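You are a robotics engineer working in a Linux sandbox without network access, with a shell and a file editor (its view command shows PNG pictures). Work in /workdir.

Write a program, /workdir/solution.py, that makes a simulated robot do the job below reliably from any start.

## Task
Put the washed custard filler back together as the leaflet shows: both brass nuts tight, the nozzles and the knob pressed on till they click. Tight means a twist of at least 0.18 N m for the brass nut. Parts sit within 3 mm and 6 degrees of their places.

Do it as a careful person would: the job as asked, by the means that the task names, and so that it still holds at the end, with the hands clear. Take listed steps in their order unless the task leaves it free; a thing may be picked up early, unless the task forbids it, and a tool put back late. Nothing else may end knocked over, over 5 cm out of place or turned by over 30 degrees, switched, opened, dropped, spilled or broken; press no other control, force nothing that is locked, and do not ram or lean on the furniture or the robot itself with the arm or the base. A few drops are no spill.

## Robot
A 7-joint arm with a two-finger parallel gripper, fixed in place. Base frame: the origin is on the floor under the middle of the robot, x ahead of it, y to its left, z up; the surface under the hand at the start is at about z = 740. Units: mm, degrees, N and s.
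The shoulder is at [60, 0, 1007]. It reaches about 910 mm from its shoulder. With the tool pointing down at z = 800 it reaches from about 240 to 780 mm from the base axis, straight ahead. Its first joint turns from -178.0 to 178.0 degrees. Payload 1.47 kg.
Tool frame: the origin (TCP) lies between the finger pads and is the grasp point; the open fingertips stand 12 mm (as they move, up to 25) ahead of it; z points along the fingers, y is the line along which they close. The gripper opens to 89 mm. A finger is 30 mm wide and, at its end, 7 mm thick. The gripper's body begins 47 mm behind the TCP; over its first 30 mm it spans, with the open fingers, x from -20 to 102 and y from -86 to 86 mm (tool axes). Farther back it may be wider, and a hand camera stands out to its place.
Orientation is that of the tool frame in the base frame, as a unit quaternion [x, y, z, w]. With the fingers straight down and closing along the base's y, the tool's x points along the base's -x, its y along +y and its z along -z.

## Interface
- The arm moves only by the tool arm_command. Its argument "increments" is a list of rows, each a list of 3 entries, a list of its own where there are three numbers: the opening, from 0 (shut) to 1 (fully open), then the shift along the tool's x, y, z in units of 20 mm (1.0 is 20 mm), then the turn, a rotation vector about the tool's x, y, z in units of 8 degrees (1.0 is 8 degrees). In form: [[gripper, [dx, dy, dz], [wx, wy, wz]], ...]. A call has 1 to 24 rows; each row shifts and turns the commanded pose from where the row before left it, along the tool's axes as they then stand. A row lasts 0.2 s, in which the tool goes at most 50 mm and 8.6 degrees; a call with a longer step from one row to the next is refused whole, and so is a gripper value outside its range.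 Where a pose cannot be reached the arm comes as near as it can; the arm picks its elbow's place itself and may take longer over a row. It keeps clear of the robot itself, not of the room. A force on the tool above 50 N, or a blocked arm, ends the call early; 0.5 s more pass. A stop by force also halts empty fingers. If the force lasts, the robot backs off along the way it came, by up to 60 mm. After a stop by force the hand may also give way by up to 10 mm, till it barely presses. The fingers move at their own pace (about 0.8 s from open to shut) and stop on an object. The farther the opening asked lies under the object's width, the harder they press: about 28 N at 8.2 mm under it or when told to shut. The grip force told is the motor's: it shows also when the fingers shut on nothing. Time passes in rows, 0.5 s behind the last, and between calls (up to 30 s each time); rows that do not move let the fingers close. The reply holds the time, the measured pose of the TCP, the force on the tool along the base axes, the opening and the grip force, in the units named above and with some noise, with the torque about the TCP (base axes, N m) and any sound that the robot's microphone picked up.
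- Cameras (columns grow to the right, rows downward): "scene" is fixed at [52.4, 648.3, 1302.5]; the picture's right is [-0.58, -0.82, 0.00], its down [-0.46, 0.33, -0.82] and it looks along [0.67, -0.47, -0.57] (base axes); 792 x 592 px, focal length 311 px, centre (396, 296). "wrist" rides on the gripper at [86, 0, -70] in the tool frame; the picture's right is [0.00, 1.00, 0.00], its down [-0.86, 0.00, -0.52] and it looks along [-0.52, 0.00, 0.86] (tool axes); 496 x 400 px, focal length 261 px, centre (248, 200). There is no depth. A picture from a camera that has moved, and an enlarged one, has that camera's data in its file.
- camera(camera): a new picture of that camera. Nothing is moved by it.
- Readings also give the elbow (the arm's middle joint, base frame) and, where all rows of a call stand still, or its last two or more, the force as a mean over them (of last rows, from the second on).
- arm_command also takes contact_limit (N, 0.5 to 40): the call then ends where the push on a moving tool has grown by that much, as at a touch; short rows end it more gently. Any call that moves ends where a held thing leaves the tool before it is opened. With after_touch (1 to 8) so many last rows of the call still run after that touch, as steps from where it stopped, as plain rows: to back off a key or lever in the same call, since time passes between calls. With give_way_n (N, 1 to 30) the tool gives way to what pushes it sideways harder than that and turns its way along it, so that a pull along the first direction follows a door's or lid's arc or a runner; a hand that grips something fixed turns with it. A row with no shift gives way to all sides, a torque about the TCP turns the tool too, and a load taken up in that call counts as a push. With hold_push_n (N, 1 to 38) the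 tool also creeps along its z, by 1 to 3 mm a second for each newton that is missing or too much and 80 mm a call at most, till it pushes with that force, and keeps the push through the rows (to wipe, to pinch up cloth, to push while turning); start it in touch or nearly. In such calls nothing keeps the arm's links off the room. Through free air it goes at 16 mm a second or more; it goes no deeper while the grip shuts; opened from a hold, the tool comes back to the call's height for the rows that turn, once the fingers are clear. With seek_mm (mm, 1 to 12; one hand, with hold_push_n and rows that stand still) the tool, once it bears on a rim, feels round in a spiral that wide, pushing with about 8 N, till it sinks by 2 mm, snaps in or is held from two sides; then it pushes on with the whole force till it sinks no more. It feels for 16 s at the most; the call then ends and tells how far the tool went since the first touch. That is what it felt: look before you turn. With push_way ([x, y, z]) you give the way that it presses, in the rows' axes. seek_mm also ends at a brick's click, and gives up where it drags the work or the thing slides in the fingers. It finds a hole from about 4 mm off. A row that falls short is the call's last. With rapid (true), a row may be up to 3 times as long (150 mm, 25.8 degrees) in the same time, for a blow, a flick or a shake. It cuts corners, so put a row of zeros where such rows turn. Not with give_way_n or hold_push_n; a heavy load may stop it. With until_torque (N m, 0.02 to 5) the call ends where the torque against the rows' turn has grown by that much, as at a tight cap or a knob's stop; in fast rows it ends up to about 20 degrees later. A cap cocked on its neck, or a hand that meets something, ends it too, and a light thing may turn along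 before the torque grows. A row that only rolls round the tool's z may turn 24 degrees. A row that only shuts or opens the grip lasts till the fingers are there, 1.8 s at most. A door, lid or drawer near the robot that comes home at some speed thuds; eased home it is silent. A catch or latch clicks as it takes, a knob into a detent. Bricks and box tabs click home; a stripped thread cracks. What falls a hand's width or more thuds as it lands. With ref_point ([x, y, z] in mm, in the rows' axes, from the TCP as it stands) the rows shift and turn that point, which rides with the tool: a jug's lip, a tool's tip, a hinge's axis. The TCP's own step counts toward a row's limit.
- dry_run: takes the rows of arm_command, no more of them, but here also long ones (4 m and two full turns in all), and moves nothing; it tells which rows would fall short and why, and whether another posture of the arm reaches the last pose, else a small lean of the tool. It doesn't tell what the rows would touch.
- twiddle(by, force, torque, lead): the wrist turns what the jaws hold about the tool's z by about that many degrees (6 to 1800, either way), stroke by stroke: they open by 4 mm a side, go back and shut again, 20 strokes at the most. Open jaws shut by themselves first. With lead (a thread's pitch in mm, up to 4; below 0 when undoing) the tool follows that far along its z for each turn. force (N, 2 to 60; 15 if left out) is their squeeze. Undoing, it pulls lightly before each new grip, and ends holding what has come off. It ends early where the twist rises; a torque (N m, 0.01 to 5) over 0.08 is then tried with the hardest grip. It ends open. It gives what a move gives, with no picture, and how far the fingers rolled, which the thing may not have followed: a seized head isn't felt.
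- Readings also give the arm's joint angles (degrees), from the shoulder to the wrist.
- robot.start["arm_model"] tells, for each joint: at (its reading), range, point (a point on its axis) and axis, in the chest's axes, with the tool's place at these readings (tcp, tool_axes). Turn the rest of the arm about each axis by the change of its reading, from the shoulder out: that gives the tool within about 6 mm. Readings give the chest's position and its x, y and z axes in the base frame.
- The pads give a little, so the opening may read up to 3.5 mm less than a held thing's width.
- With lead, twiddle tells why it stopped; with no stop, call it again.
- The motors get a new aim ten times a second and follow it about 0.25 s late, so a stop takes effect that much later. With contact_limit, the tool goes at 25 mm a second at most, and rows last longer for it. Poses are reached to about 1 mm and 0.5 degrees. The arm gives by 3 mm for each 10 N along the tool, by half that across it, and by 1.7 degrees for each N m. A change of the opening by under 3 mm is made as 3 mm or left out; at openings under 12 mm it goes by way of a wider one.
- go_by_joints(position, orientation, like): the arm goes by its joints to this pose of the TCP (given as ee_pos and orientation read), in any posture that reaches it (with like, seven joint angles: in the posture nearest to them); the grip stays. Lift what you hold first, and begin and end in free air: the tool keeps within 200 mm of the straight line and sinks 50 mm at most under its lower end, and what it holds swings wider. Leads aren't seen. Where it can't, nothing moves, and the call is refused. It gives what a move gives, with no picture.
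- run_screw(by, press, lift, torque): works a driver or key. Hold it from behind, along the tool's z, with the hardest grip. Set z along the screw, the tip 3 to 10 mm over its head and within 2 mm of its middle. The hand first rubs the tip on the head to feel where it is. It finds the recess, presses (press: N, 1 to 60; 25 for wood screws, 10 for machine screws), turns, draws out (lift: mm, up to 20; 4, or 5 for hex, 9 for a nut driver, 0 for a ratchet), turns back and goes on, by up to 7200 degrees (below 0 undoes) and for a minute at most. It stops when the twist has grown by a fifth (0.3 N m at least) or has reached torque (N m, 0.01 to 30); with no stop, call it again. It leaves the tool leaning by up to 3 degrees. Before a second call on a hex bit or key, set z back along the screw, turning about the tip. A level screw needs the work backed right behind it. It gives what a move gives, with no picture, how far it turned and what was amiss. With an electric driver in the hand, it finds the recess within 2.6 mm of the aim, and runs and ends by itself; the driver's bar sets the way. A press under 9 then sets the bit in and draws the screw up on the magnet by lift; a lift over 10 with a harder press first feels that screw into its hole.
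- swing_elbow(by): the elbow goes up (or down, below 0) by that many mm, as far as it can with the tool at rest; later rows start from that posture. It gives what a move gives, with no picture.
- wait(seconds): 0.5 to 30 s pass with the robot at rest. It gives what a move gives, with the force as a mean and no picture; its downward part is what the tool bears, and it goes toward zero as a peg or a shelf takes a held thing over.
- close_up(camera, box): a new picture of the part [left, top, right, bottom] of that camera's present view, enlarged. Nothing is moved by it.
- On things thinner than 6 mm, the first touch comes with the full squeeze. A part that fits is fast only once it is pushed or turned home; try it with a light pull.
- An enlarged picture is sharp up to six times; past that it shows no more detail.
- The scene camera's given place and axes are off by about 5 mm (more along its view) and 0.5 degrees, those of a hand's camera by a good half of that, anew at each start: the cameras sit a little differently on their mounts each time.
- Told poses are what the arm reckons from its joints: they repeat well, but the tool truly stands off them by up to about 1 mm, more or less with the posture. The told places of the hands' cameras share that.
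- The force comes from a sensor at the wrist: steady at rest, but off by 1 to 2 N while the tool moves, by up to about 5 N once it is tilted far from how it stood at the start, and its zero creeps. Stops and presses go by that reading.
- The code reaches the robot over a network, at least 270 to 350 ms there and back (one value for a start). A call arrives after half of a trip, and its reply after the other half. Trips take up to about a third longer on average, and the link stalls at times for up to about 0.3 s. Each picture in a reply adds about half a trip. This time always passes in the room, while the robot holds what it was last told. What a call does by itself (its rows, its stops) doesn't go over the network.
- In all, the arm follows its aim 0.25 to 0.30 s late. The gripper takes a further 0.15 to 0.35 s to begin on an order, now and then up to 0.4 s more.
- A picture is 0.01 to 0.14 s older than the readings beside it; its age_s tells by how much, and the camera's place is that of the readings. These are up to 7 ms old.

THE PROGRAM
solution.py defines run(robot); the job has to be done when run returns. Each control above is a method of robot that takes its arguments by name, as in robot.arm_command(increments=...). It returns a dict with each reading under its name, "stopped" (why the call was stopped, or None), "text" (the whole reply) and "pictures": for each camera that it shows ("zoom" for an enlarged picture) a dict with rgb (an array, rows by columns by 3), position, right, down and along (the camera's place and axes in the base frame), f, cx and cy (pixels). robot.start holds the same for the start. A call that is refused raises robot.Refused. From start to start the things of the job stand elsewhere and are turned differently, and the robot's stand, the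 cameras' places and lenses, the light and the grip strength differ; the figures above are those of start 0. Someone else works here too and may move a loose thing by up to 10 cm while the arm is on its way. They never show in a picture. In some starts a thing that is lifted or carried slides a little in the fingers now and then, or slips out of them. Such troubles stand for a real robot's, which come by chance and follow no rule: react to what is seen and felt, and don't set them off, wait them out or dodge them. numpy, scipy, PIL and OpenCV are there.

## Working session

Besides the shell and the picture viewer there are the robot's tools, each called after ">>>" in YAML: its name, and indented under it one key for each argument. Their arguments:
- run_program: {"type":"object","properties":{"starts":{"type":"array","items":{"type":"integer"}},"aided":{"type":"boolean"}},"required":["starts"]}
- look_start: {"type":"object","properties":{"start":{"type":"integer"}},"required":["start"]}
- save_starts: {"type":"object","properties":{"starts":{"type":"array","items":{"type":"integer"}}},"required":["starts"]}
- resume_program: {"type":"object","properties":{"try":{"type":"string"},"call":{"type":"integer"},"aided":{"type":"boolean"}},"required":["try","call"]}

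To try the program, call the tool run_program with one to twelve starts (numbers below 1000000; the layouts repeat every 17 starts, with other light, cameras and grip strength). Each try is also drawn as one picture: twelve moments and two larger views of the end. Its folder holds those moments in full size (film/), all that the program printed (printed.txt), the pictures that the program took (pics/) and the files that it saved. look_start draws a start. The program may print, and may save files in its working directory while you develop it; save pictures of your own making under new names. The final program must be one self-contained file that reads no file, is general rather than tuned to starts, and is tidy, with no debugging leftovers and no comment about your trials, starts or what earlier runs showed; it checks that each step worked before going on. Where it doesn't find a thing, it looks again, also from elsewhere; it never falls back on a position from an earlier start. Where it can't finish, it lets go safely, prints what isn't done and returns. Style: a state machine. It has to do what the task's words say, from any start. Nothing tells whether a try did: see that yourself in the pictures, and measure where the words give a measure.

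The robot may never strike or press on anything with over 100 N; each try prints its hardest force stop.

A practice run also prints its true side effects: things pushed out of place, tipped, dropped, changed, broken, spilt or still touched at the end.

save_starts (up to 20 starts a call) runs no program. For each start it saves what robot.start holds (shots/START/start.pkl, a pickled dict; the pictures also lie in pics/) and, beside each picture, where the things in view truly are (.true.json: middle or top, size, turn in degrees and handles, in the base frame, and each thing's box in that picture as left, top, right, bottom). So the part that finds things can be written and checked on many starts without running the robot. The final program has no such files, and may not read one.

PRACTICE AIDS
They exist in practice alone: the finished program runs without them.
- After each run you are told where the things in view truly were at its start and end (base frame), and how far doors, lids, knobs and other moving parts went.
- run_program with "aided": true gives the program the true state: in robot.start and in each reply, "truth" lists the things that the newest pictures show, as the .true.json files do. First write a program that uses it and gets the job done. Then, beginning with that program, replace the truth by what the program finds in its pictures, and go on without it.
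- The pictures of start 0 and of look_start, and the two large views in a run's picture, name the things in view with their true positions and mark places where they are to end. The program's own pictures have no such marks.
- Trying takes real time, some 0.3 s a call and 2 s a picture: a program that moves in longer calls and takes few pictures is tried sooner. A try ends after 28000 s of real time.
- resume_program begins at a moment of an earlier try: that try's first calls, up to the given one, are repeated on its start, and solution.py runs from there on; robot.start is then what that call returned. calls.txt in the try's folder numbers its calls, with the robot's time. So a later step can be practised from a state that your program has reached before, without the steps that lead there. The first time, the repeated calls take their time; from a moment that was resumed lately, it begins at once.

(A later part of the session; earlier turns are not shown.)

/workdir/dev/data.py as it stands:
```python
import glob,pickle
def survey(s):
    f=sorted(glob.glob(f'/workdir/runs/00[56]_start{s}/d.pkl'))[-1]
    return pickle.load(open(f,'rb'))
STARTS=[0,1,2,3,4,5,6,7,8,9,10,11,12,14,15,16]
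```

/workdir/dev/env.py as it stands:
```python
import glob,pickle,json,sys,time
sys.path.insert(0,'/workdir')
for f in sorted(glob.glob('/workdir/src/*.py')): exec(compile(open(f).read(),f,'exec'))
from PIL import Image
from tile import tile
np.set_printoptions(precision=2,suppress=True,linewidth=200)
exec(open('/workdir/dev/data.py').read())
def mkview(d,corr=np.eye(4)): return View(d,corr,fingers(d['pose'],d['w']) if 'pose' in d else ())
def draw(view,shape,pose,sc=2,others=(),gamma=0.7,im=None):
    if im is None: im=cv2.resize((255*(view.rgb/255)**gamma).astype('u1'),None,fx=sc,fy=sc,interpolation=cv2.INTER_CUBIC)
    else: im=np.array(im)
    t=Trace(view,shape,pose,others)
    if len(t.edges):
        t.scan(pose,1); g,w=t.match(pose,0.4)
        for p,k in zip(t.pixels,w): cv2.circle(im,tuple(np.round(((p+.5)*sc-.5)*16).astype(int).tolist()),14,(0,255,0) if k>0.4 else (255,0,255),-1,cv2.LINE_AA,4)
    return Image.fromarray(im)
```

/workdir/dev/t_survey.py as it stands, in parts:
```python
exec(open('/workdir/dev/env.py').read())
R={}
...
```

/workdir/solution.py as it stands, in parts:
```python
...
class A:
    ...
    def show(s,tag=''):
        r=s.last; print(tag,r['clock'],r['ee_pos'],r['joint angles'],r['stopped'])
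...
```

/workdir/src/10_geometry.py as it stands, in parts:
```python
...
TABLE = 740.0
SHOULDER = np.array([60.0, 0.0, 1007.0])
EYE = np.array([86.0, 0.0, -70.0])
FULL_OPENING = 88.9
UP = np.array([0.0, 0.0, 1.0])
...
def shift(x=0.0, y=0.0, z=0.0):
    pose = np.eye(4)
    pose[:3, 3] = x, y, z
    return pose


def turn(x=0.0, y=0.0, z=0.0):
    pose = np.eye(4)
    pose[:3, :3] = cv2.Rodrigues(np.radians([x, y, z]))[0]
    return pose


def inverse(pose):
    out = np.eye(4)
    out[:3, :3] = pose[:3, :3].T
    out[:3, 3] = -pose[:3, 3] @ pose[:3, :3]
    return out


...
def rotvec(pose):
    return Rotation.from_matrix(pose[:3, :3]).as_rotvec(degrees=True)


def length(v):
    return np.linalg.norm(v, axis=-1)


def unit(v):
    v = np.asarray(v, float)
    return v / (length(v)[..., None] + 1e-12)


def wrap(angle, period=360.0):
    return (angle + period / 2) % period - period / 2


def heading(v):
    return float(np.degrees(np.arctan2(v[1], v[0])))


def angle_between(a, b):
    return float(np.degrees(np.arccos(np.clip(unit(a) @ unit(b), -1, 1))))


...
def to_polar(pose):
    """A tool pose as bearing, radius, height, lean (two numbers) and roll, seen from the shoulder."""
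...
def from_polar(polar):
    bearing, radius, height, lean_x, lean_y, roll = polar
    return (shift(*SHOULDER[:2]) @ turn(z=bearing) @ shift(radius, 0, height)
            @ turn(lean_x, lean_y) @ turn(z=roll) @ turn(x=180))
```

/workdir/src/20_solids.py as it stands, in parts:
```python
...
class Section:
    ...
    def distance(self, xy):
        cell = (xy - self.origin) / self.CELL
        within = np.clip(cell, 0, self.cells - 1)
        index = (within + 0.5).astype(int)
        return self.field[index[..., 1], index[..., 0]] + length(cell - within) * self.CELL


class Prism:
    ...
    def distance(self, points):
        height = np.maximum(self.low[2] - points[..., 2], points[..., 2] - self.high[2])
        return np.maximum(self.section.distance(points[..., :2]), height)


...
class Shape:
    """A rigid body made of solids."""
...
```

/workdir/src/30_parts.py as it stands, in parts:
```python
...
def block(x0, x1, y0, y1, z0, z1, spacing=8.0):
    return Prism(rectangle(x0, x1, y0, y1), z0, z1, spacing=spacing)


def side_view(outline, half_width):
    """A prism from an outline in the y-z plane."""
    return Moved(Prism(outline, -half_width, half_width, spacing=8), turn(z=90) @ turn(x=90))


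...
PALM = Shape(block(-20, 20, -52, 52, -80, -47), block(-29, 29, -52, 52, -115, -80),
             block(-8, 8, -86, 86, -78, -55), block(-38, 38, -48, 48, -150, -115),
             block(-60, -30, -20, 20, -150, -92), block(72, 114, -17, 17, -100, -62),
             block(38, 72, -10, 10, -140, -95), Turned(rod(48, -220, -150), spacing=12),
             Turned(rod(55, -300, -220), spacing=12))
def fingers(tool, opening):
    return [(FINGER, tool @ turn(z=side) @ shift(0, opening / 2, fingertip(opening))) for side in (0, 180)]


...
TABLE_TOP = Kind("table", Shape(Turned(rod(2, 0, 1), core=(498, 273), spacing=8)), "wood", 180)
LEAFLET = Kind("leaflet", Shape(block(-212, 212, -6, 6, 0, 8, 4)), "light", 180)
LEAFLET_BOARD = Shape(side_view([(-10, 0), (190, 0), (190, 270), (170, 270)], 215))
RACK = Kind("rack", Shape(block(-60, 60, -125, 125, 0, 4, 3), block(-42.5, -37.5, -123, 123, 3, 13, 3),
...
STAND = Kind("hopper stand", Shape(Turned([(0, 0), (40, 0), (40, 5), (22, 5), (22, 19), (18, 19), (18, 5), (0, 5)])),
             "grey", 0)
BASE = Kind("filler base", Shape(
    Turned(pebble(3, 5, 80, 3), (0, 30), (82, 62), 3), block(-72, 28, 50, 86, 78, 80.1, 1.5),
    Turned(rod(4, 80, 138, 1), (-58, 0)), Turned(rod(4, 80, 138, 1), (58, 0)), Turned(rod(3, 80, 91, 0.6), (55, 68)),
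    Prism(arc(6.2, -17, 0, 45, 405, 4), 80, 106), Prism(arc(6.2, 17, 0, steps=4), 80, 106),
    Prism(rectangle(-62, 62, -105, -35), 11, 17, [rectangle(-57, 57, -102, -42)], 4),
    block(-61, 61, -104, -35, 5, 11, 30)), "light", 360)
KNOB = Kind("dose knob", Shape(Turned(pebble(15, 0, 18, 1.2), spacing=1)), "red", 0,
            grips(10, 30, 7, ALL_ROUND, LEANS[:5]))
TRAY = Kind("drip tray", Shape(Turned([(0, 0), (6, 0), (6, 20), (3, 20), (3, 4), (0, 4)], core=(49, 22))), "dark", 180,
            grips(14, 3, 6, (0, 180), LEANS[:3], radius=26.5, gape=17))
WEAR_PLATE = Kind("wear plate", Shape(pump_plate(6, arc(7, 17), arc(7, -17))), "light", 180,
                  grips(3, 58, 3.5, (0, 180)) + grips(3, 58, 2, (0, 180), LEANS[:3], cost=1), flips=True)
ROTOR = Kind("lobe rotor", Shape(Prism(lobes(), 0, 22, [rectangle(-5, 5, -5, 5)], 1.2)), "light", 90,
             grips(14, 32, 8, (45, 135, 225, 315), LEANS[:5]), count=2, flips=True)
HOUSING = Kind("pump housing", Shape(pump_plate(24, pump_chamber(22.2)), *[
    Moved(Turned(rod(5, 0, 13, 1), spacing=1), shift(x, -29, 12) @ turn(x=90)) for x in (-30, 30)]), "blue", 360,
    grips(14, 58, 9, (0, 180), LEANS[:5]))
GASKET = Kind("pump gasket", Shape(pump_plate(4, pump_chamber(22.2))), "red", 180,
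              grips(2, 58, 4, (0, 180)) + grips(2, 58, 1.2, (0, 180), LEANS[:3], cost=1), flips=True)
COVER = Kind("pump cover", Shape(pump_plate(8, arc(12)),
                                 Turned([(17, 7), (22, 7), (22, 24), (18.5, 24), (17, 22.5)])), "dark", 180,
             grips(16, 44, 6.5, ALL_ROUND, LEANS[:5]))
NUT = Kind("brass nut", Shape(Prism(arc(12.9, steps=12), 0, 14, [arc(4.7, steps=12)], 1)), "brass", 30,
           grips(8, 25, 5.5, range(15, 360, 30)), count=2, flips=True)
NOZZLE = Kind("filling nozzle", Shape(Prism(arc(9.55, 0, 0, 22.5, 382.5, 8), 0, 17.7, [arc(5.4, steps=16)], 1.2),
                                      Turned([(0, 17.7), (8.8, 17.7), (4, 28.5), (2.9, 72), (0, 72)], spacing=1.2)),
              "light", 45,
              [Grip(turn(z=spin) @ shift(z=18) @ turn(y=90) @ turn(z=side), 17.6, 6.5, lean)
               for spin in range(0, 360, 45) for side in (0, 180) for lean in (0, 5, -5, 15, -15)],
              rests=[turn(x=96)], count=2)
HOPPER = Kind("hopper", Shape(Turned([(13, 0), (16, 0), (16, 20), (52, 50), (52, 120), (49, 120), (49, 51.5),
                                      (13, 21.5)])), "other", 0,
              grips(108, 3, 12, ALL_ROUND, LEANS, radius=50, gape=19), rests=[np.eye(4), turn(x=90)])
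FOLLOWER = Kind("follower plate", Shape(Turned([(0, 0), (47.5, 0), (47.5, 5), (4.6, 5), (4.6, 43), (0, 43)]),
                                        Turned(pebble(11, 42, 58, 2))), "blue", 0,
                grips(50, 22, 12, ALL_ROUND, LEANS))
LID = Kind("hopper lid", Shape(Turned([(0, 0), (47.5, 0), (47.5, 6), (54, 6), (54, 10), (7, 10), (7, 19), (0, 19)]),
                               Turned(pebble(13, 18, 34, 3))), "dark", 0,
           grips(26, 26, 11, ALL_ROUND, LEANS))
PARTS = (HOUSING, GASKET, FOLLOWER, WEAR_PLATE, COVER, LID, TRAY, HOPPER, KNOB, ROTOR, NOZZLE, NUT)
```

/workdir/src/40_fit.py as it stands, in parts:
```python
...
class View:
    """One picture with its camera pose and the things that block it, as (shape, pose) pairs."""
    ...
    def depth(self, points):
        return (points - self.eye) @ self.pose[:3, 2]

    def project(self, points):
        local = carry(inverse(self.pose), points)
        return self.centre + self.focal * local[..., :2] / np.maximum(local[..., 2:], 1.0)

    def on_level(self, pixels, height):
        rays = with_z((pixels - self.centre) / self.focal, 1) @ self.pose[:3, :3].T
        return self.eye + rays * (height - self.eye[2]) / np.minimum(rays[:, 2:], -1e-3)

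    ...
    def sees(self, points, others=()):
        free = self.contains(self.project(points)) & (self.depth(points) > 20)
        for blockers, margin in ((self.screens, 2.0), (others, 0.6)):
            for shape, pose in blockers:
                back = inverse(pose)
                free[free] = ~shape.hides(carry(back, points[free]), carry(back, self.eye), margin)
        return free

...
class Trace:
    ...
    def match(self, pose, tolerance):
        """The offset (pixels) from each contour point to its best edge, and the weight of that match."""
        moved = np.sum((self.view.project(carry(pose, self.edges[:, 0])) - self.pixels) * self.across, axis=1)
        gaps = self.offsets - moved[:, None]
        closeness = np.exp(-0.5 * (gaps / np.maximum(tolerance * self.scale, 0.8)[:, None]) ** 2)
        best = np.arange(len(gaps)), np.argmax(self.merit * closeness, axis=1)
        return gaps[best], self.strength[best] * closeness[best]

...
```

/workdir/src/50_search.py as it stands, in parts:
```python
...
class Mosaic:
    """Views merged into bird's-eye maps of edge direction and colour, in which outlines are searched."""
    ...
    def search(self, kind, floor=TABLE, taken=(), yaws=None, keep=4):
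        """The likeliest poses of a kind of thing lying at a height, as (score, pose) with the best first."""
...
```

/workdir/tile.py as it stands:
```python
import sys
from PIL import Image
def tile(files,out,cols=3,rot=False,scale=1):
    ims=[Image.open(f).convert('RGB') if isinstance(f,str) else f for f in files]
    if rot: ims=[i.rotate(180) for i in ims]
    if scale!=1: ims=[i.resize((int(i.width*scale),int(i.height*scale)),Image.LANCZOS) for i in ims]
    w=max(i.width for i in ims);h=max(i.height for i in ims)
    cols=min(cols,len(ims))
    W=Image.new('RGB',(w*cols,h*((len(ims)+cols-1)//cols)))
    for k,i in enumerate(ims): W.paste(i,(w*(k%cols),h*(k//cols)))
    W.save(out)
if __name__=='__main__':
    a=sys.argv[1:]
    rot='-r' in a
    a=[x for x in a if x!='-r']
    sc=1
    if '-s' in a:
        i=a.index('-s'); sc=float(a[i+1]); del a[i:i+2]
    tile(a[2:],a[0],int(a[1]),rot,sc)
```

View /tmp/a.png

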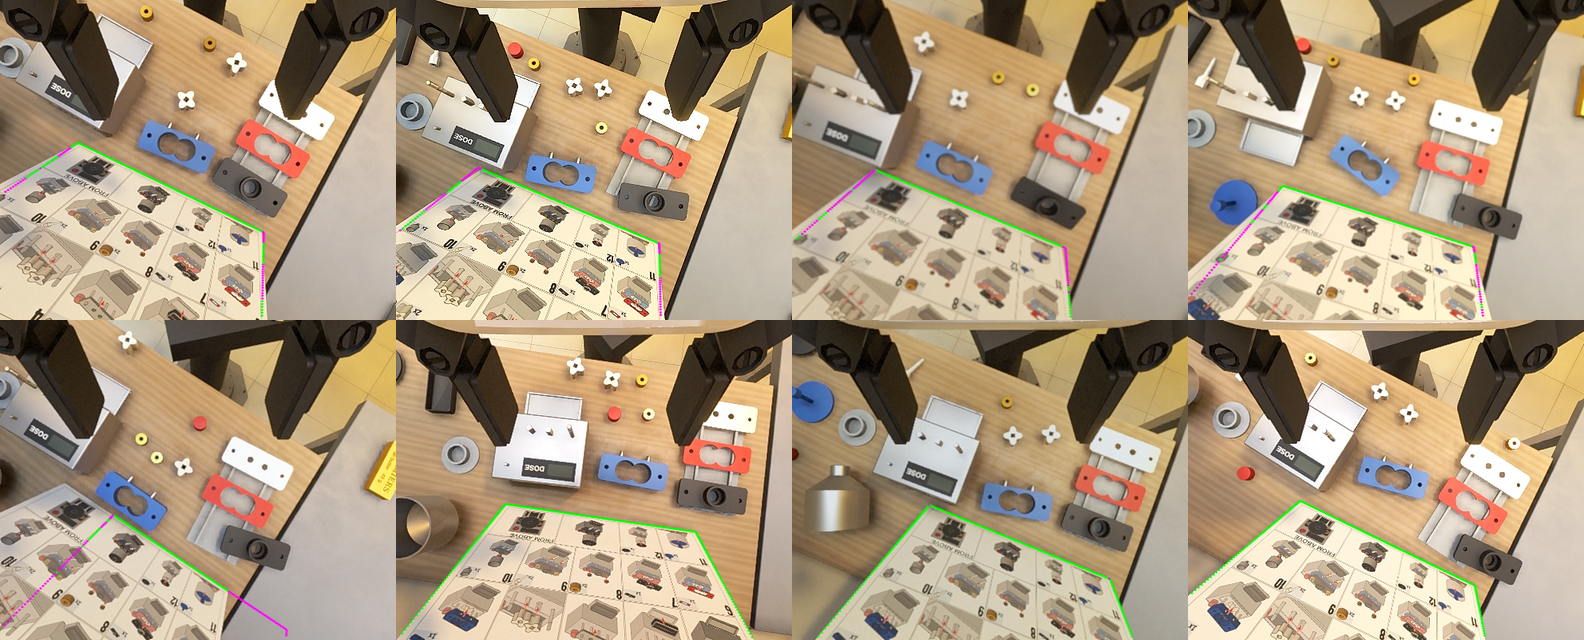

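```bash
cd /workdir; python3 - <<'E'
p='/workdir/src/30_parts.py'; s=open(p).read()
a=s.index('LEAFLET_BOARD'); b=s.index('STAND = ')
s=s[:a]+'''LEAFLET_BOARD = Shape(side_view([(-12, 0), (190, 0), (190, 280), (150, 280)], 215))
WALL = Shape(block(-600, 600, 275, 335, 0, 800, 200))
'''+s[b:]
a=s.index('PARTS = ')
s=s[:a]+'''PARTS = (HOUSING, GASKET, FOLLOWER, WEAR_PLATE, LID, COVER, TRAY, KNOB, HOPPER, ROTOR, NUT, NOZZLE)


class Step:
    """A part's seat in the frame of the thing that takes it. It meets that thing `lead_in` mm before it is home."""

    def __init__(self, kind, host, seat, lead_in, fastening=None):
        self.kind, self.host, self.seat, self.lead_in, self.fastening = kind, host, seat, lead_in, fastening


STEPS = (
    Step(KNOB, BASE, shift(55, 68, 80), 11, "press"),
    Step(TRAY, BASE, shift(0, -72, 11), 6),
    Step(WEAR_PLATE, BASE, shift(z=80), 58),
    Step(ROTOR, BASE, shift(-17, 0, 86), 20),
    Step(ROTOR, BASE, shift(17, 0, 86) @ turn(z=45), 20),
    Step(HOUSING, BASE, shift(z=86), 52),
    Step(GASKET, BASE, shift(z=110), 28),
    Step(COVER, BASE, shift(z=114), 24),
    Step(NUT, BASE, shift(-58, 0, 122), 16, "screw"),
    Step(NUT, BASE, shift(58, 0, 122), 16, "screw"),
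    Step(NOZZLE, HOUSING, shift(-30, -29, 12) @ turn(x=90), 13, "press"),
    Step(NOZZLE, HOUSING, shift(30, -29, 12) @ turn(x=90), 13, "press"),
    Step(HOPPER, COVER, shift(z=8), 16),
    Step(FOLLOWER, HOPPER, shift(z=50.5), 70),
    Step(LID, HOPPER, shift(z=114), 6),
)


'''
open(p,'w').write(s)
E
cat > src/60_world.py <<'E'
# ---------------------------------------------------------------- what is known of the room

LYING = (8, 8, 1.5, 0.3, 0.3, 8)
LEANING = (8, 8, 6, 8, 8, 8)
PLATES = (WEAR_PLATE, GASKET, COVER)


class Thing:
    def __init__(self, kind, pose, score=0.0):
        self.kind, self.pose, self.score = kind, pose, score
        self.mounted = False

    @property
    def body(self):
        return self.kind.shape, self.pose

    @property
    def middle(self):
        return carry(self.pose, self.kind.shape.middle)


def gap(body, others, enough=30.0):
    """The least distance between a body and some others, if it is less than `enough`."""
    shape, pose = body
    for other, other_pose in others:
        into_other = inverse(other_pose) @ pose
        for a, b, relative in ((shape, other, into_other), (other, shape, inverse(into_other))):
            middle = carry(relative, a.middle)
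            if length(middle - np.clip(middle, b.low, b.high)) > a.radius + max(enough, 0):
                break
            points = carry(relative, a.skin)
            points = points[length(points - np.clip(points, b.low, b.high)) <= max(enough, 0)]
            if len(points):
                enough = min(enough, b.distance(points).min())
    return enough


def nearest_views(views, point, count=2):
    return sorted(views, key=lambda v: length(v.eye - point) + 500 * (not v.sees(point[None])[0]))[:count]


class World:
    def __init__(self, views):
        pose = Mosaic(views, np.eye(4), (1100, 1100), 8).search(TABLE_TOP)[0][1]
        pose = pose if pose[:3, 1] @ pose[:3, 3] > 0 else pose @ turn(z=180)
        self.table = Fit(views, TABLE_TOP.shape, pose, (8, 8, 0.1, 0.01, 0.01, 1), reach=14).pose
        hits = Mosaic(views, self.table, (500, 275)).search(LEAFLET, yaws=range(-6, 7))
        self.leaflet = LEAFLET_BOARD, hits[0][1]
        self.things = []

    def all(self, kind):
        return [thing for thing in self.things if thing.kind is kind]

    def bodies(self, *but):
        return [thing.body for thing in self.things if thing not in but]

    def obstacles(self, *but):
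        return [self.leaflet, (WALL, self.table), *self.bodies(*but)]

    def tall(self):
        return [self.leaflet] + [t.body for t in self.things if t.kind in (BASE, HOPPER)]

    def mosaic(self, views):
        return Mosaic(views, self.table, (560, 300), blockers=self.tall())

    def spot(self, mosaic, kind):
        """Add the best match for a kind of thing where no known thing lies, if it is a good one."""
        taken = self.obstacles()
        hits = mosaic.search(kind, TABLE + 10 * (kind in PLATES), taken)
        found = []
        for score, pose in hits:
            if score > hits[0][0] - 0.12 and gap((kind.shape, pose), taken) > -8:
                views = nearest_views(mosaic.views, carry(pose, kind.shape.middle))
                fit = Fit(views, kind.shape, pose, LEANING if kind in PLATES else LYING, 6, self.tall())
                found.append(Thing(kind, fit.pose, score + fit.score))
        found = sorted((thing for thing in found if thing.score > 0.85), key=lambda thing: -thing.score)
        self.things += found[:1]
        return bool(found)


E
cat > src/70_arm.py <<'E'
# ---------------------------------------------------------------- the arm

def stretch(tool):
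    """How far the wrist is from the shoulder at a tool pose."""
    axis = tool[:3, 2]
    flange = tool[:3, 3] - 247 * axis - SHOULDER
    return length(flange - 76 * unit(flange - axis * (flange @ axis)))


def within_reach(tool):
    """The pose drawn in toward the robot as far as the arm's length asks."""
    inward = unit((SHOULDER - tool[:3, 3]) * (1, 1, 0))
    for _ in range(4):
        tool = shift(*inward * max(0, stretch(tool) - LONGEST_STRETCH)) @ tool
    return tool


def rows_needed(a, b, stride=44.0):
    step = inverse(a) @ b
    return max(length(step[:3, 3]) / stride, length(rotvec(step)) / 7.4)


def subdivide(pose_at, stride=44.0):
    """Poses along a curve over 0..1, close enough together for the arm's rows."""
    count = max(1, int(np.ceil(rows_needed(pose_at(0), pose_at(1), stride))))
    while True:
        poses = [pose_at(i / count) for i in range(count + 1)]
        if all(rows_needed(a, b, stride) <= 1.001 for a, b in zip(poses, poses[1:])):
            return poses[1:]
        count += 1


def straight(a, b, stride=44.0):
    spin = rotvec(inverse(a) @ b)
    return subdivide(lambda f: shift(*f * (b - a)[:3, 3]) @ a @ turn(*f * spin), stride)


class Arm:
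    def __init__(self, robot):
        self.robot, self.correction, self.opening = robot, np.eye(4), FULL_OPENING
        self.read(robot.start)
        self.lens = View(robot.start["pictures"]["wrist"])
        self.lens.pose = inverse(self.pose) @ self.lens.told

    def read(self, reply):
        self.pose = shift(*reply["ee_pos"])
        self.pose[:3, :3] = Rotation.from_quat(reply["orientation"]).as_matrix()
        self.width, self.stopped, self.text = reply["gripper_width"], reply["stopped"], reply["text"]
        self.force = np.array(reply.get("mean force", reply["contact_force"]), float)
        self.roll = -reply["joint angles"][6]
        return not self.stopped

    def follow(self, poses, **options):
        """Go through the poses, one to a row. False if something stopped the arm."""
        for first in range(0, len(poses), 24):
            ends = poses[first:first + 24]
            steps = [inverse(a) @ b for a, b in zip([self.pose, *ends], ends)]
            rows = [[self.opening / FULL_OPENING, (s[:3, 3] / 20).tolist(), (rotvec(s) / 8).tolist()] for s in steps]
            if not self.read(self.robot.arm_command(increments=rows, **options)):
                return False
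        return True

    def line(self, goal, stride=25.0, **options):
        return self.follow(straight(self.pose, goal, stride), **options)

    def stand(self, rows=2, **options):
        still = [self.opening / FULL_OPENING, [0, 0, 0], [0, 0, 0]]
        return self.read(self.robot.arm_command(increments=[still] * rows, **options))

    def open(self, opening):
        self.opening = float(np.clip(opening, 0, FULL_OPENING))
        return self.stand(3)

    def look(self, points=None, margin=15.0):
        """A picture from the hand, enlarged to show the points with a margin (mm) round them."""
        picture = None
        if points is not None:
            local = carry(inverse(self.pose), points)
            pixels = self.lens.project(local).clip(0, self.lens.size)
            border = margin * self.lens.focal / max(self.lens.depth(local).mean(), 50)
            share = max(np.max((np.ptp(pixels, axis=0) + 2 * border) / self.lens.size), 1 / 5)
            if share < 0.9:
                half = share * self.lens.size / 2
                middle = np.clip((pixels.min(axis=0) + pixels.max(axis=0)) / 2, half + 1, self.lens.size - half - 1)
                box = np.append(middle - half, middle + half).tolist()
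                picture = self.robot.close_up(camera="wrist", box=box)["pictures"]["zoom"]
        picture = picture or self.robot.camera(camera="wrist")["pictures"]["wrist"]
        return View(picture, self.correction, fingers(self.pose, self.width))


E
cat > src/80_plan.py <<'E'
# ---------------------------------------------------------------- planning

def clearance(tool, opening, obstacles, enough=30.0, load=None):
    """The room (mm) round the hand and what it holds. The hand's body is given 6 mm more than the fingers."""
    palm_low = carry(tool, PALM.skin)[:, 2].min() - TABLE
    room = gap((PALM, tool), obstacles, min(enough + 6, palm_low)) - 6
    for shape, pose in fingers(tool, opening) + ([(load[0], tool @ load[1])] if load else []):
        room = gap((shape, pose), obstacles, room)
        if carry(pose, shape.skin)[:, 2].min() < TABLE + 0.5:
            room = min(room, 0.0)
    return room


def awkwardness(tool):
    """What a tool pose costs the arm: by its stretch, its roll and its lean."""
    _, radius, _, lean_x, lean_y, roll = to_polar(tool)
    if stretch(tool) > LONGEST_STRETCH or radius < 200 or np.hypot(lean_x, lean_y) > 65:
        return np.inf
    return (max(0, stretch(tool) - 605) / 10 + (roll / 130) ** 2 + max(0, abs(roll) - 150) / 20
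            + abs(lean_x) / 60 + max(0, lean_y) / 40)


def tightness(tools, opening, obstacles):
    """What the nearness of other things costs on a way in."""
    room = 10.0
    for tool in tools:
        room = clearance(tool, opening, obstacles, room)
        if room < 0.8:
            return np.inf
    return 6 / room - 0.6


def raised(tool, height):
    return within_reach(shift(z=height) @ tool)


def plan_transfer(world, thing, goals, holds):
    """The cheapest grip that takes a thing from where it lies to one of the goals, as (cost, grip, goal)."""
    obstacles = world.obstacles(thing)
    best = np.inf, None, None
    picks = [(grip.cost + awkwardness(thing.pose @ grip.tool), grip) for grip in holds]
    for cost, grip in sorted(picks, key=lambda pick: pick[0]):
        if cost >= best[0]:
            break
        cost += tightness([raised(thing.pose @ grip.tool, h) for h in (0, 35, 80)], grip.opening, obstacles)
        if cost >= best[0]:
            continue
        puts = [(cost + awkwardness(goal @ grip.tool), goal) for goal in goals]
        for total, goal in sorted(puts, key=lambda put: put[0]):
            if total >= best[0]:
                break
            tools = [raised(goal @ grip.tool, h) for h in (2, 35)]
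            if tightness(tools, grip.opening, obstacles) < np.inf:
                best = total, grip, goal
    return best


def plan_route(arm, goal, obstacles, load=None):
    """Poses that take the hand round the robot's axis to a goal, as low as leaves room."""
    start, end = to_polar(arm.pose), to_polar(goal)
    start[5] = arm.roll + wrap(start[5] - arm.roll)
    opening = max(arm.width, arm.opening)
    wanted = min(clearance(tool, opening, obstacles, 28, load) for tool in (arm.pose, goal)) - 3
    best = -np.inf, None
    for rise, radius in ((0, 900), (40, 900), (80, 900), (40, 480), (130, 900), (130, 480), (200, 450), (280, 400)):
        vias = [np.array([p[0], min(p[1], radius), max(start[2], end[2]) + rise, *p[3:]]) for p in (start, end)]
        poses = []
        for a, b in zip([start, *vias], [*vias, end]):
            if np.abs(a - b).max() > 0.1:
                poses += subdivide(lambda f: within_reach(from_polar(a + f * (b - a))))
        room = wanted
        for tool in poses:
            room = clearance(tool, opening, obstacles, room, load)
        if room >= wanted:
            return poses
        best = max(best, (room, poses), key=lambda route: route[0])
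    return best[1]


E
sed -i 's/^FULL_OPENING = 88.9/FULL_OPENING = 88.9\nLONGEST_STRETCH = 636.0/' src/10_geometry.py
cat > src/90_machine.py <<'E'
# ---------------------------------------------------------------- the state machine

class Job:
    """Each state is a method that returns the next state."""

    def __init__(self, robot):
        self.robot, self.arm = robot, Arm(robot)
        self.world, self.views = None, []
        self.steps = list(STEPS)
        self.thing = self.grip = self.hold = self.seat = None

    @property
    def step(self):
        return self.steps[0]

    @property
    def host(self):
        return self.world.all(self.step.host)[0]

    def travel(self, goal):
        held = self.hold is not None
        obstacles = self.world.obstacles(*[self.thing] * held) if self.world else []
        load = (self.thing.kind.shape, self.hold) if held else None
        return self.arm.follow(plan_route(self.arm, goal, obstacles, load) + [goal])

    def skin(self, thing):
        return carry(thing.pose, thing.kind.shape.skin)

    def tool_for(self, distance):
        """The tool's pose that has the held part this far out from its seat."""
        return self.host.pose @ self.seat @ shift(z=distance) @ inverse(self.hold)

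    def distance_out(self):
        return (inverse(self.host.pose @ self.seat) @ self.arm.pose @ self.hold)[2, 3]

    def sweep(self):
        scene = View(self.robot.start["pictures"]["scene"])
        middle = heading(scene.on_level(scene.centre, TABLE)[0] - SHOULDER) - 10
        for offset in (60, 40, 20, 0, -20, -40, -60):
            self.travel(from_polar([middle + offset, 520, 1100, 0, -28, 0]))
            self.views.append(self.arm.look())
        for offset in (-50, -25, 0, 25, 50):
            self.travel(from_polar([middle + offset + 5, 370, 1070, 0, -24, 0]))
            self.views.append(self.arm.look())
        self.world = World(self.views)
        self.world.spot(self.world.mosaic(self.views), BASE)
        return self.calibrate

    def calibrate(self):
        base = self.world.things[0]
        bearing, radius = to_polar(shift(*base.middle) @ turn(x=180))[:2]
        views = []
        for roll, lean in ((0, 0), (70, 0), (140, 0), (-70, 0), (-140, 0)):
            self.travel(from_polar([bearing, radius, TABLE + 200, 0, lean, roll]))
            views.append(self.arm.look(self.skin(base)))
        self.arm.correction, base.pose = calibrate(views, BASE.shape, base.pose)
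        for view in self.views:
            view.pose = view.told @ self.arm.correction
        self.world = World(self.views)
        self.world.things.append(base)
        return self.take_stock

    def take_stock(self):
        for kinds in (PARTS[:9], (STAND, *PARTS[9:])):
            mosaic = self.world.mosaic(self.views)
            for kind in kinds:
                for _ in range(kind.count):
                    self.world.spot(mosaic, kind)
        return self.choose

    def choose(self):
        if not self.steps:
            return None
        loose = [thing for thing in self.world.all(self.step.kind) if not thing.mounted]
        self.thing = min(loose, key=lambda thing: self.plan(thing)[0])
        return self.approach

    def plan(self, thing):
        goals = [self.host.pose @ self.step.seat @ spin for spin in thing.kind.spins]
        return plan_transfer(self.world, thing, goals, thing.kind.grips)

    def approach(self):
        thing, arm = self.thing, self.arm
        _, self.grip, goal = self.plan(thing)
        self.seat = inverse(self.host.pose) @ goal
        arm.opening = min(self.grip.opening, FULL_OPENING)
        self.travel(raised(thing.pose @ self.grip.tool, 80))
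        fit = Fit([arm.look(self.skin(thing))], thing.kind.shape, thing.pose,
                  LEANING if thing.kind in PLATES else LYING, 6, self.world.bodies(thing))
        thing.pose = fit.pose
        return self.pick

    def pick(self):
        thing, arm = self.thing, self.arm
        tool = thing.pose @ self.grip.tool
        arm.line(raised(tool, 25))
        arm.line(tool, 5, contact_limit=6)
        arm.line(tool)
        arm.open(0)
        self.hold = inverse(self.grip.tool)
        arm.line(raised(arm.pose, 35), 12)
        return self.carry

    def carry(self):
        self.travel(raised(self.tool_for(self.step.lead_in + 8), 25))
        return self.align

    def align(self):
        thing, arm, host = self.thing, self.arm, self.host
        for out in (8, 3, 3):
            thing.pose = arm.pose @ self.hold
            view = arm.look(self.skin(thing), 8)
            fit = Fit([view], thing.kind.shape, thing.pose, (2, 0.5, 1, 0.7, 3, 1), 5, self.world.bodies(thing), arm.pose)
            thing.pose, self.hold = fit.pose, inverse(arm.pose) @ fit.pose
            view = arm.look(self.skin(host), 8)
            host.pose = Fit([view], host.kind.shape, host.pose, (1, 1, 0.5, 0.1, 0.1, 0.5), 3, self.world.bodies(host)).pose
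            arm.line(self.tool_for(self.step.lead_in + out), 8)
        return self.insert

    def insert(self):
        arm = self.arm
        arm.line(self.tool_for(-2), 3, contact_limit=5)
        return {"press": self.press, "screw": self.screw, None: self.release}[self.step.fastening]

    def press(self):
        way = -self.hold[:3, 2]
        self.arm.stand(12, hold_push_n=28, push_way=way.tolist())
        return self.release

    def screw(self):
        for _ in range(4):
            self.arm.read(self.robot.twiddle(by=1800, force=20, torque=0.3, lead=2))
        return self.release

    def release(self):
        arm, thing = self.arm, self.thing
        thing.pose, self.hold, thing.mounted = self.host.pose @ self.seat, None, True
        arm.open(self.grip.opening)
        arm.line(raised(arm.pose, 60))
        return self.verify

    def verify(self):
        thing = self.thing
        view = self.arm.look(self.skin(thing))
        fit = Fit([view], thing.kind.shape, thing.pose, (2, 2, 2, 2, 2, 4), 5, self.world.bodies(thing))
        self.steps.pop(0)
        return self.choose


def run(robot):
    state = Job(robot).sweep
    while state:
        state = state()
E
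cat > dev/hook.py <<'E'


# ================================================================ DEV HOOKS (not part of the final program)
import pickle as _pk, os as _os, time as _time, sys as _sys, re as _re, traceback as _tb, io as _io
from PIL import Image as _Im
np.set_printoptions(precision=2, suppress=True, linewidth=200)
cv2.setNumThreads(1)
_LOG = open('log.txt', 'w', buffering=1) if DEV.get('live') else None
_S = dict(calls=0, pic=0, state='', clock=0, job=None)
def log(*a):
    print(*a, file=_LOG)
def pstr(P):
    return f"{P[:3,3]} {rotvec(P)}"
class _Spy:
    def __init__(s, r): s._r = r; s.start = r.start; s.Refused = r.Refused
    def __getattr__(s, name):
        f = getattr(s._r, name)
        def g(**kw):
            r = f(**kw); _S['calls'] += 1
            opts = {k: (np.round(v, 2).tolist()) for k, v in kw.items() if k not in ('increments', 'camera', 'box')}
            if 'clock' in r:
                _S['clock'] = r['clock']
                known = ('clock', 'ee_pos', 'orientation', 'contact_force', 'mean force', 'torque', 'gripper_width', 'grasp_force', 'joint angles', 'elbow', 'chest', 'joints allow')
                extra = ' | '.join(l for l in r['text'].splitlines() if l.strip() and not l.startswith(known))
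                log(f"   #{_S['calls']} t{r['clock']} {name}[{len(kw.get('increments', []))}] {opts or ''} p{r['ee_pos']} F{r.get('mean force', r['contact_force'])} T{r['torque']} w{r['gripper_width']} g{r['grasp_force']} J7 {r['joint angles'][6]} :: {extra}")
            elif 'truth' in r: _S['truth'] = r['truth']
            return r
        return g
_look = Arm.look
def _look2(self, *a, **k):
    v = _look(self, *a, **k); v.n = _S['calls']
    _os.makedirs('v', exist_ok=True)
    _pk.dump(dict(rgb=v.rgb.astype('u1'), position=v.told[:3, 3], right=v.told[:3, 0], down=v.told[:3, 1], along=v.told[:3, 2], f=v.focal, cx=v.centre[0] + .5, cy=v.centre[1] + .5, pose=self.pose, w=self.width, corr=self.correction), open(f'v/{v.n}.pkl', 'wb'))
    return v
_KINDS = {k: v for k, v in list(globals().items()) if isinstance(v, Kind)}
_fit = Fit.__init__
_FITS = []
def _fit2(self, views, shape, guess, *a, **k):
    _fit(self, views, shape, guess, *a, **k)
    if _S['state'] in ('sweep', 'take_stock'): return
    name = ([n for n, v in _KINDS.items() if v.shape is shape] + ['?'])[0]
    n = [getattr(v, 'n', -1) for v in views]
    log(f"      fit {name} v{n} score {self.score:.2f} n{sum(len(t.edges) for t in self.traces)} at {carry(self.pose, shape.middle)} moved {carry(self.pose, shape.middle) - carry(guess, shape.middle)} {rotvec(self.pose @ inverse(guess))}")
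    for t in self.traces:
        _FITS.append(dict(n=getattr(t.view, 'n', -1), name=name, state=_S['state'], pose=self.pose, guess=guess, score=self.score, px=t.view.project(carry(self.pose, t.edges[:, 0])).astype('f4'), w=t.match(self.pose, 0.4)[1].astype('f2')))
_GLOBAL = {}
for _k, _v in list(globals().items()):
    if isinstance(_v, Shape): _GLOBAL[_k] = _v
    if isinstance(_v, Kind): _GLOBAL[_k] = _v; _GLOBAL[_k + '.shape'] = _v.shape
for _i, _v in enumerate(STEPS): _GLOBAL[f'step{_i}'] = _v
_IDS = {id(v): k for k, v in _GLOBAL.items()}
class _P(_pk.Pickler):
    def persistent_id(s, o):
        if isinstance(o, _Spy): return 'robot'
        if isinstance(o, View) and hasattr(o, 'n'): return ('view', getattr(o, 'dir', _os.getcwd()), o.n, o.pose.tolist())
        return _IDS.get(id(o))
def load_view(d, n):
    p = _pk.load(open(f'{d}/v/{n}.pkl', 'rb')); v = View(p, p['corr'], fingers(p['pose'], p['w'])); v.n, v.dir, v.tool = n, d, p['pose']
    return v
class _U(_pk.Unpickler):
    robot = None
    def persistent_load(s, k):
        if k == 'robot': return s.robot
        if isinstance(k, tuple):
            v = load_view(k[1], k[2]); v.pose = np.array(k[3]); return v
        return _GLOBAL[k]
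    def find_class(s, m, n):
        return globals()[n] if n in ('Job', 'Arm', 'World', 'Thing', 'Grip', 'View', 'Step') else super().find_class(m, n)
def _save(job, name):
    import types
    m = types.ModuleType('solmod'); _sys.modules['solmod'] = m
    for c in (Job, Arm, World, Thing, Grip, View, Step): c.__module__ = 'solmod'; setattr(m, c.__name__, c)
    _os.makedirs('s', exist_ok=True)
    _P(open(f"s/{_S['calls']}_{name}.pkl", 'wb')).dump(job)
    _pk.dump(_FITS, open('fits.pkl', 'wb'))
def load_job(path, robot=None):
    u = _U(open(path, 'rb')); u.robot = robot
    return u.load()
def run(robot):
    Arm.look = _look2; Fit.__init__ = _fit2
    robot = _Spy(robot); t0 = _time.time()
    if DEV.get('resume'):
        job = load_job(DEV['resume'], robot); base = _os.path.basename(DEV['resume'])[:-4].split('_', 1)
        _S['calls'] = int(base[0]); state = getattr(job, base[1])
        if 'ee_pos' in robot.start: job.arm.read(robot.start)
    else:
        job = Job(robot); state = job.sweep
    if DEV.get('code'):
        env = dict(globals(), job=job, arm=job.arm, robot=robot, state=state); exec(DEV['code'], env); state = env['state']
    try:
        while state:
            _S['state'] = name = state.__name__
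            _save(job, name)
            done = len(STEPS) - len(job.steps)
            if name == 'choose' and done >= DEV.get('until', 99): break
            extra = ''
            if job.hold is not None and job.steps:
                try: extra = f"hold-vs-nominal {pstr(job.hold @ job.grip.tool)} to-seat {pstr(inverse(job.host.pose @ job.seat) @ job.arm.pose @ job.hold)}"
                except Exception: pass
            log(f"== {name} step {done} {job.steps[0].kind.name if job.steps else ''} call {_S['calls']} t{_S['clock']} real {_time.time() - t0:.0f} cpu {_time.process_time():.0f} {extra}")
            state = job.advance(state) if hasattr(job, 'advance') else state()
            if name == 'take_stock':
                for t in job.world.things: log('   ', t.kind.name, round(t.score, 2), t.middle, round(heading(t.pose[:3, 0])), round(angle_between(t.pose[:3, 2], UP)))
                log('    correction', pstr(job.arm.correction))
    except Exception:
        log(_tb.format_exc()); print(_tb.format_exc()[-600:])
    _save(job, 'end')
    print('left', len(job.steps), 't', _S['clock'], 'real', round(_time.time() - t0), 'cpu', round(_time.process_time()))
E
cat > build.py <<'E'
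import glob,sys
head='"""Puts the custard filler back together, in the order of its leaflet."""\n'
src=head+''.join(open(f).read() for f in sorted(glob.glob('/workdir/src/*.py')))
args=dict(a.split('=',1) for a in sys.argv[1:] if '=' in a)
if 'final' not in sys.argv:
    D={'live':True}
    if 'until' in args: D['until']=int(args['until'])
    if 'resume' in args:
        r,c=args['resume'].split(':'); D['resume']=sorted(glob.glob(f'/workdir/runs/{r}*/s/{c}*.pkl'))[0]; print(D['resume'])
    if 'code' in args: D['code']=open(args['code']).read()
    src+=f'\n\nDEV = {D!r}\n'+open('/workdir/dev/hook.py').read()
open('/workdir/solution.py','w').write(src)
compile(src,'solution.py','exec')
E
python3 - <<'E'
p='/workdir/dev/env.py'; s=open(p).read()
s=s.replace("from PIL import Image","DEV={}\nexec(compile(open('/workdir/dev/hook.py').read(),'hook','exec'))\nfrom PIL import Image")
s+='''def rundir(r): return sorted(glob.glob(f'/workdir/runs/{r}*'))[0]
def job_at(r,c): return load_job(sorted(glob.glob(f'{rundir(r)}/s/{c}*.pkl'))[0])
'''
open(p,'w').write(s)
E
cat > show.py <<'E'
# show.py run n1 n2 ... : views with fit overlays -> /tmp/a.png
import sys,glob,pickle,cv2,numpy as np
from PIL import Image
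from tile import tile
a=sys.argv[1:]; raw='-raw' in a; a=[x for x in a if x!='-raw']; sc=1.0; cols=3
if '-s' in a: i=a.index('-s'); sc=float(a[i+1]); del a[i:i+2]; cols=max(1,int(1600/(496*sc)))
d=sorted(glob.glob(f'/workdir/runs/{a[0]}*'))[0]; F=pickle.load(open(d+'/fits.pkl','rb'))
have=sorted(int(f.split('/')[-1][:-4]) for f in glob.glob(d+'/v/*.pkl')); ns=[]
for x in a[1:]:
    if '-' in x: lo,hi=map(int,x.split('-')); ns+=[n for n in have if lo<=n<=hi]
    else: ns.append(int(x))
ims=[]
for n in ns:
    p=pickle.load(open(f'{d}/v/{n}.pkl','rb')); im=cv2.resize((255*(p['rgb']/255)**0.75).astype('u1'),None,fx=sc,fy=sc,interpolation=cv2.INTER_CUBIC if sc>1 else cv2.INTER_AREA)
    best={}
    for f in F:
        if f['n']==n and f['score']>=best.get(f['name'],f)['score']: best[f['name']]=f
    for f in ([] if raw else best.values()):
        for q,w in zip(f['px'],f['w']): cv2.circle(im,tuple(np.round(((q+.5)*sc-.5)*16).astype(int).tolist()),8,(0,255,0) if w>0.4 else (255,0,255),-1,cv2.LINE_AA,4)
    im=np.ascontiguousarray(im[::-1,::-1]) if False else im
    cv2.putText(im,f"{n} "+' '.join(f"{k[:5]} {f['score']:.2f}" for k,f in best.items()),(4,14),0,0.45,(255,255,0),1,cv2.LINE_AA)
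    ims.append(Image.fromarray(im))
tile(ims,'/tmp/a.png',cols)
E
python3 build.py until=3
```

```text
(no output)
```

>>> run_program:
  starts: [0]

```text
start 0: the program ran to its end; ended at 187 s after 99 calls; force stops 0; side effects: none; picture: runs/007_start0/film.png
truly, at the start (base frame, mm): custard filler base middle [501.0, 19.0, 809.0], turned -92.0 degrees; wear plate middle [388.0, 401.0, 756.0], turned -93.0 degrees; pump gasket middle [478.0, 396.0, 755.0], turned -93.0 degrees; pump cover middle [568.0, 391.0, 765.0], turned -93.0 degrees; pump housing middle [558.0, 224.0, 752.0], turned -85.0 degrees; lobe rotor middle [361.0, 251.0, 751.0], turned 105.0 degrees; lobe rotor middle [473.0, 197.0, 751.0], turned 168.0 degrees; hopper middle [712.0, -157.0, 800.0], turned 28.0 degrees; follower plate middle [598.0, -330.0, 769.0], turned -77.0 degrees; hopper lid middle [389.0, -374.0, 757.0], turned -37.0 degrees; drip tray middle [428.0, -232.0, 750.0], turned -3.0 degrees; brass nut middle [348.0, 184.0, 747.0], turned 75.0 degrees; filling nozzle middle [356.0, -109.0, 747.0], turned -83.0 degrees; brass nut middle [352.0, 40.0, 747.0], turned 51.0 degrees; filling nozzle middle [363.0, -152.0, 747.0], turned -94.0 degrees; dose knob middle [478.0, -109.0, 749.0], turned 13.0 degrees
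truly, at the end (base frame, mm): custard filler base middle [501.0, 19.0, 809.0], turned -92.0 degrees; wear plate middle [505.0, 19.0, 823.0], turned -91.0 degrees; pump gasket middle [478.0, 396.0, 755.0], turned -93.0 degrees; pump cover middle [568.0, 391.0, 765.0], turned -93.0 degrees; pump housing middle [558.0, 224.0, 752.0], turned -85.0 degrees; lobe rotor middle [361.0, 251.0, 751.0], turned 105.0 degrees; lobe rotor middle [473.0, 197.0, 751.0], turned 168.0 degrees; hopper middle [712.0, -157.0, 800.0], turned 28.0 degrees; follower plate middle [598.0, -330.0, 769.0], turned -77.0 degrees; hopper lid middle [389.0, -374.0, 757.0], turned -37.0 degrees; drip tray middle [433.0, 21.0, 761.0], turned 88.0 degrees; brass nut middle [348.0, 184.0, 747.0], turned 75.0 degrees; filling nozzle middle [356.0, -109.0, 747.0], turned -83.0 degrees; brass nut middle [352.0, 40.0, 747.0], turned 51.0 degrees; filling nozzle middle [363.0, -152.0, 747.0], turned -94.0 degrees; dose knob middle [571.0, -38.0, 831.0], turned 87.0 degrees
left 12 t 186.7 real 317 cpu 39
```

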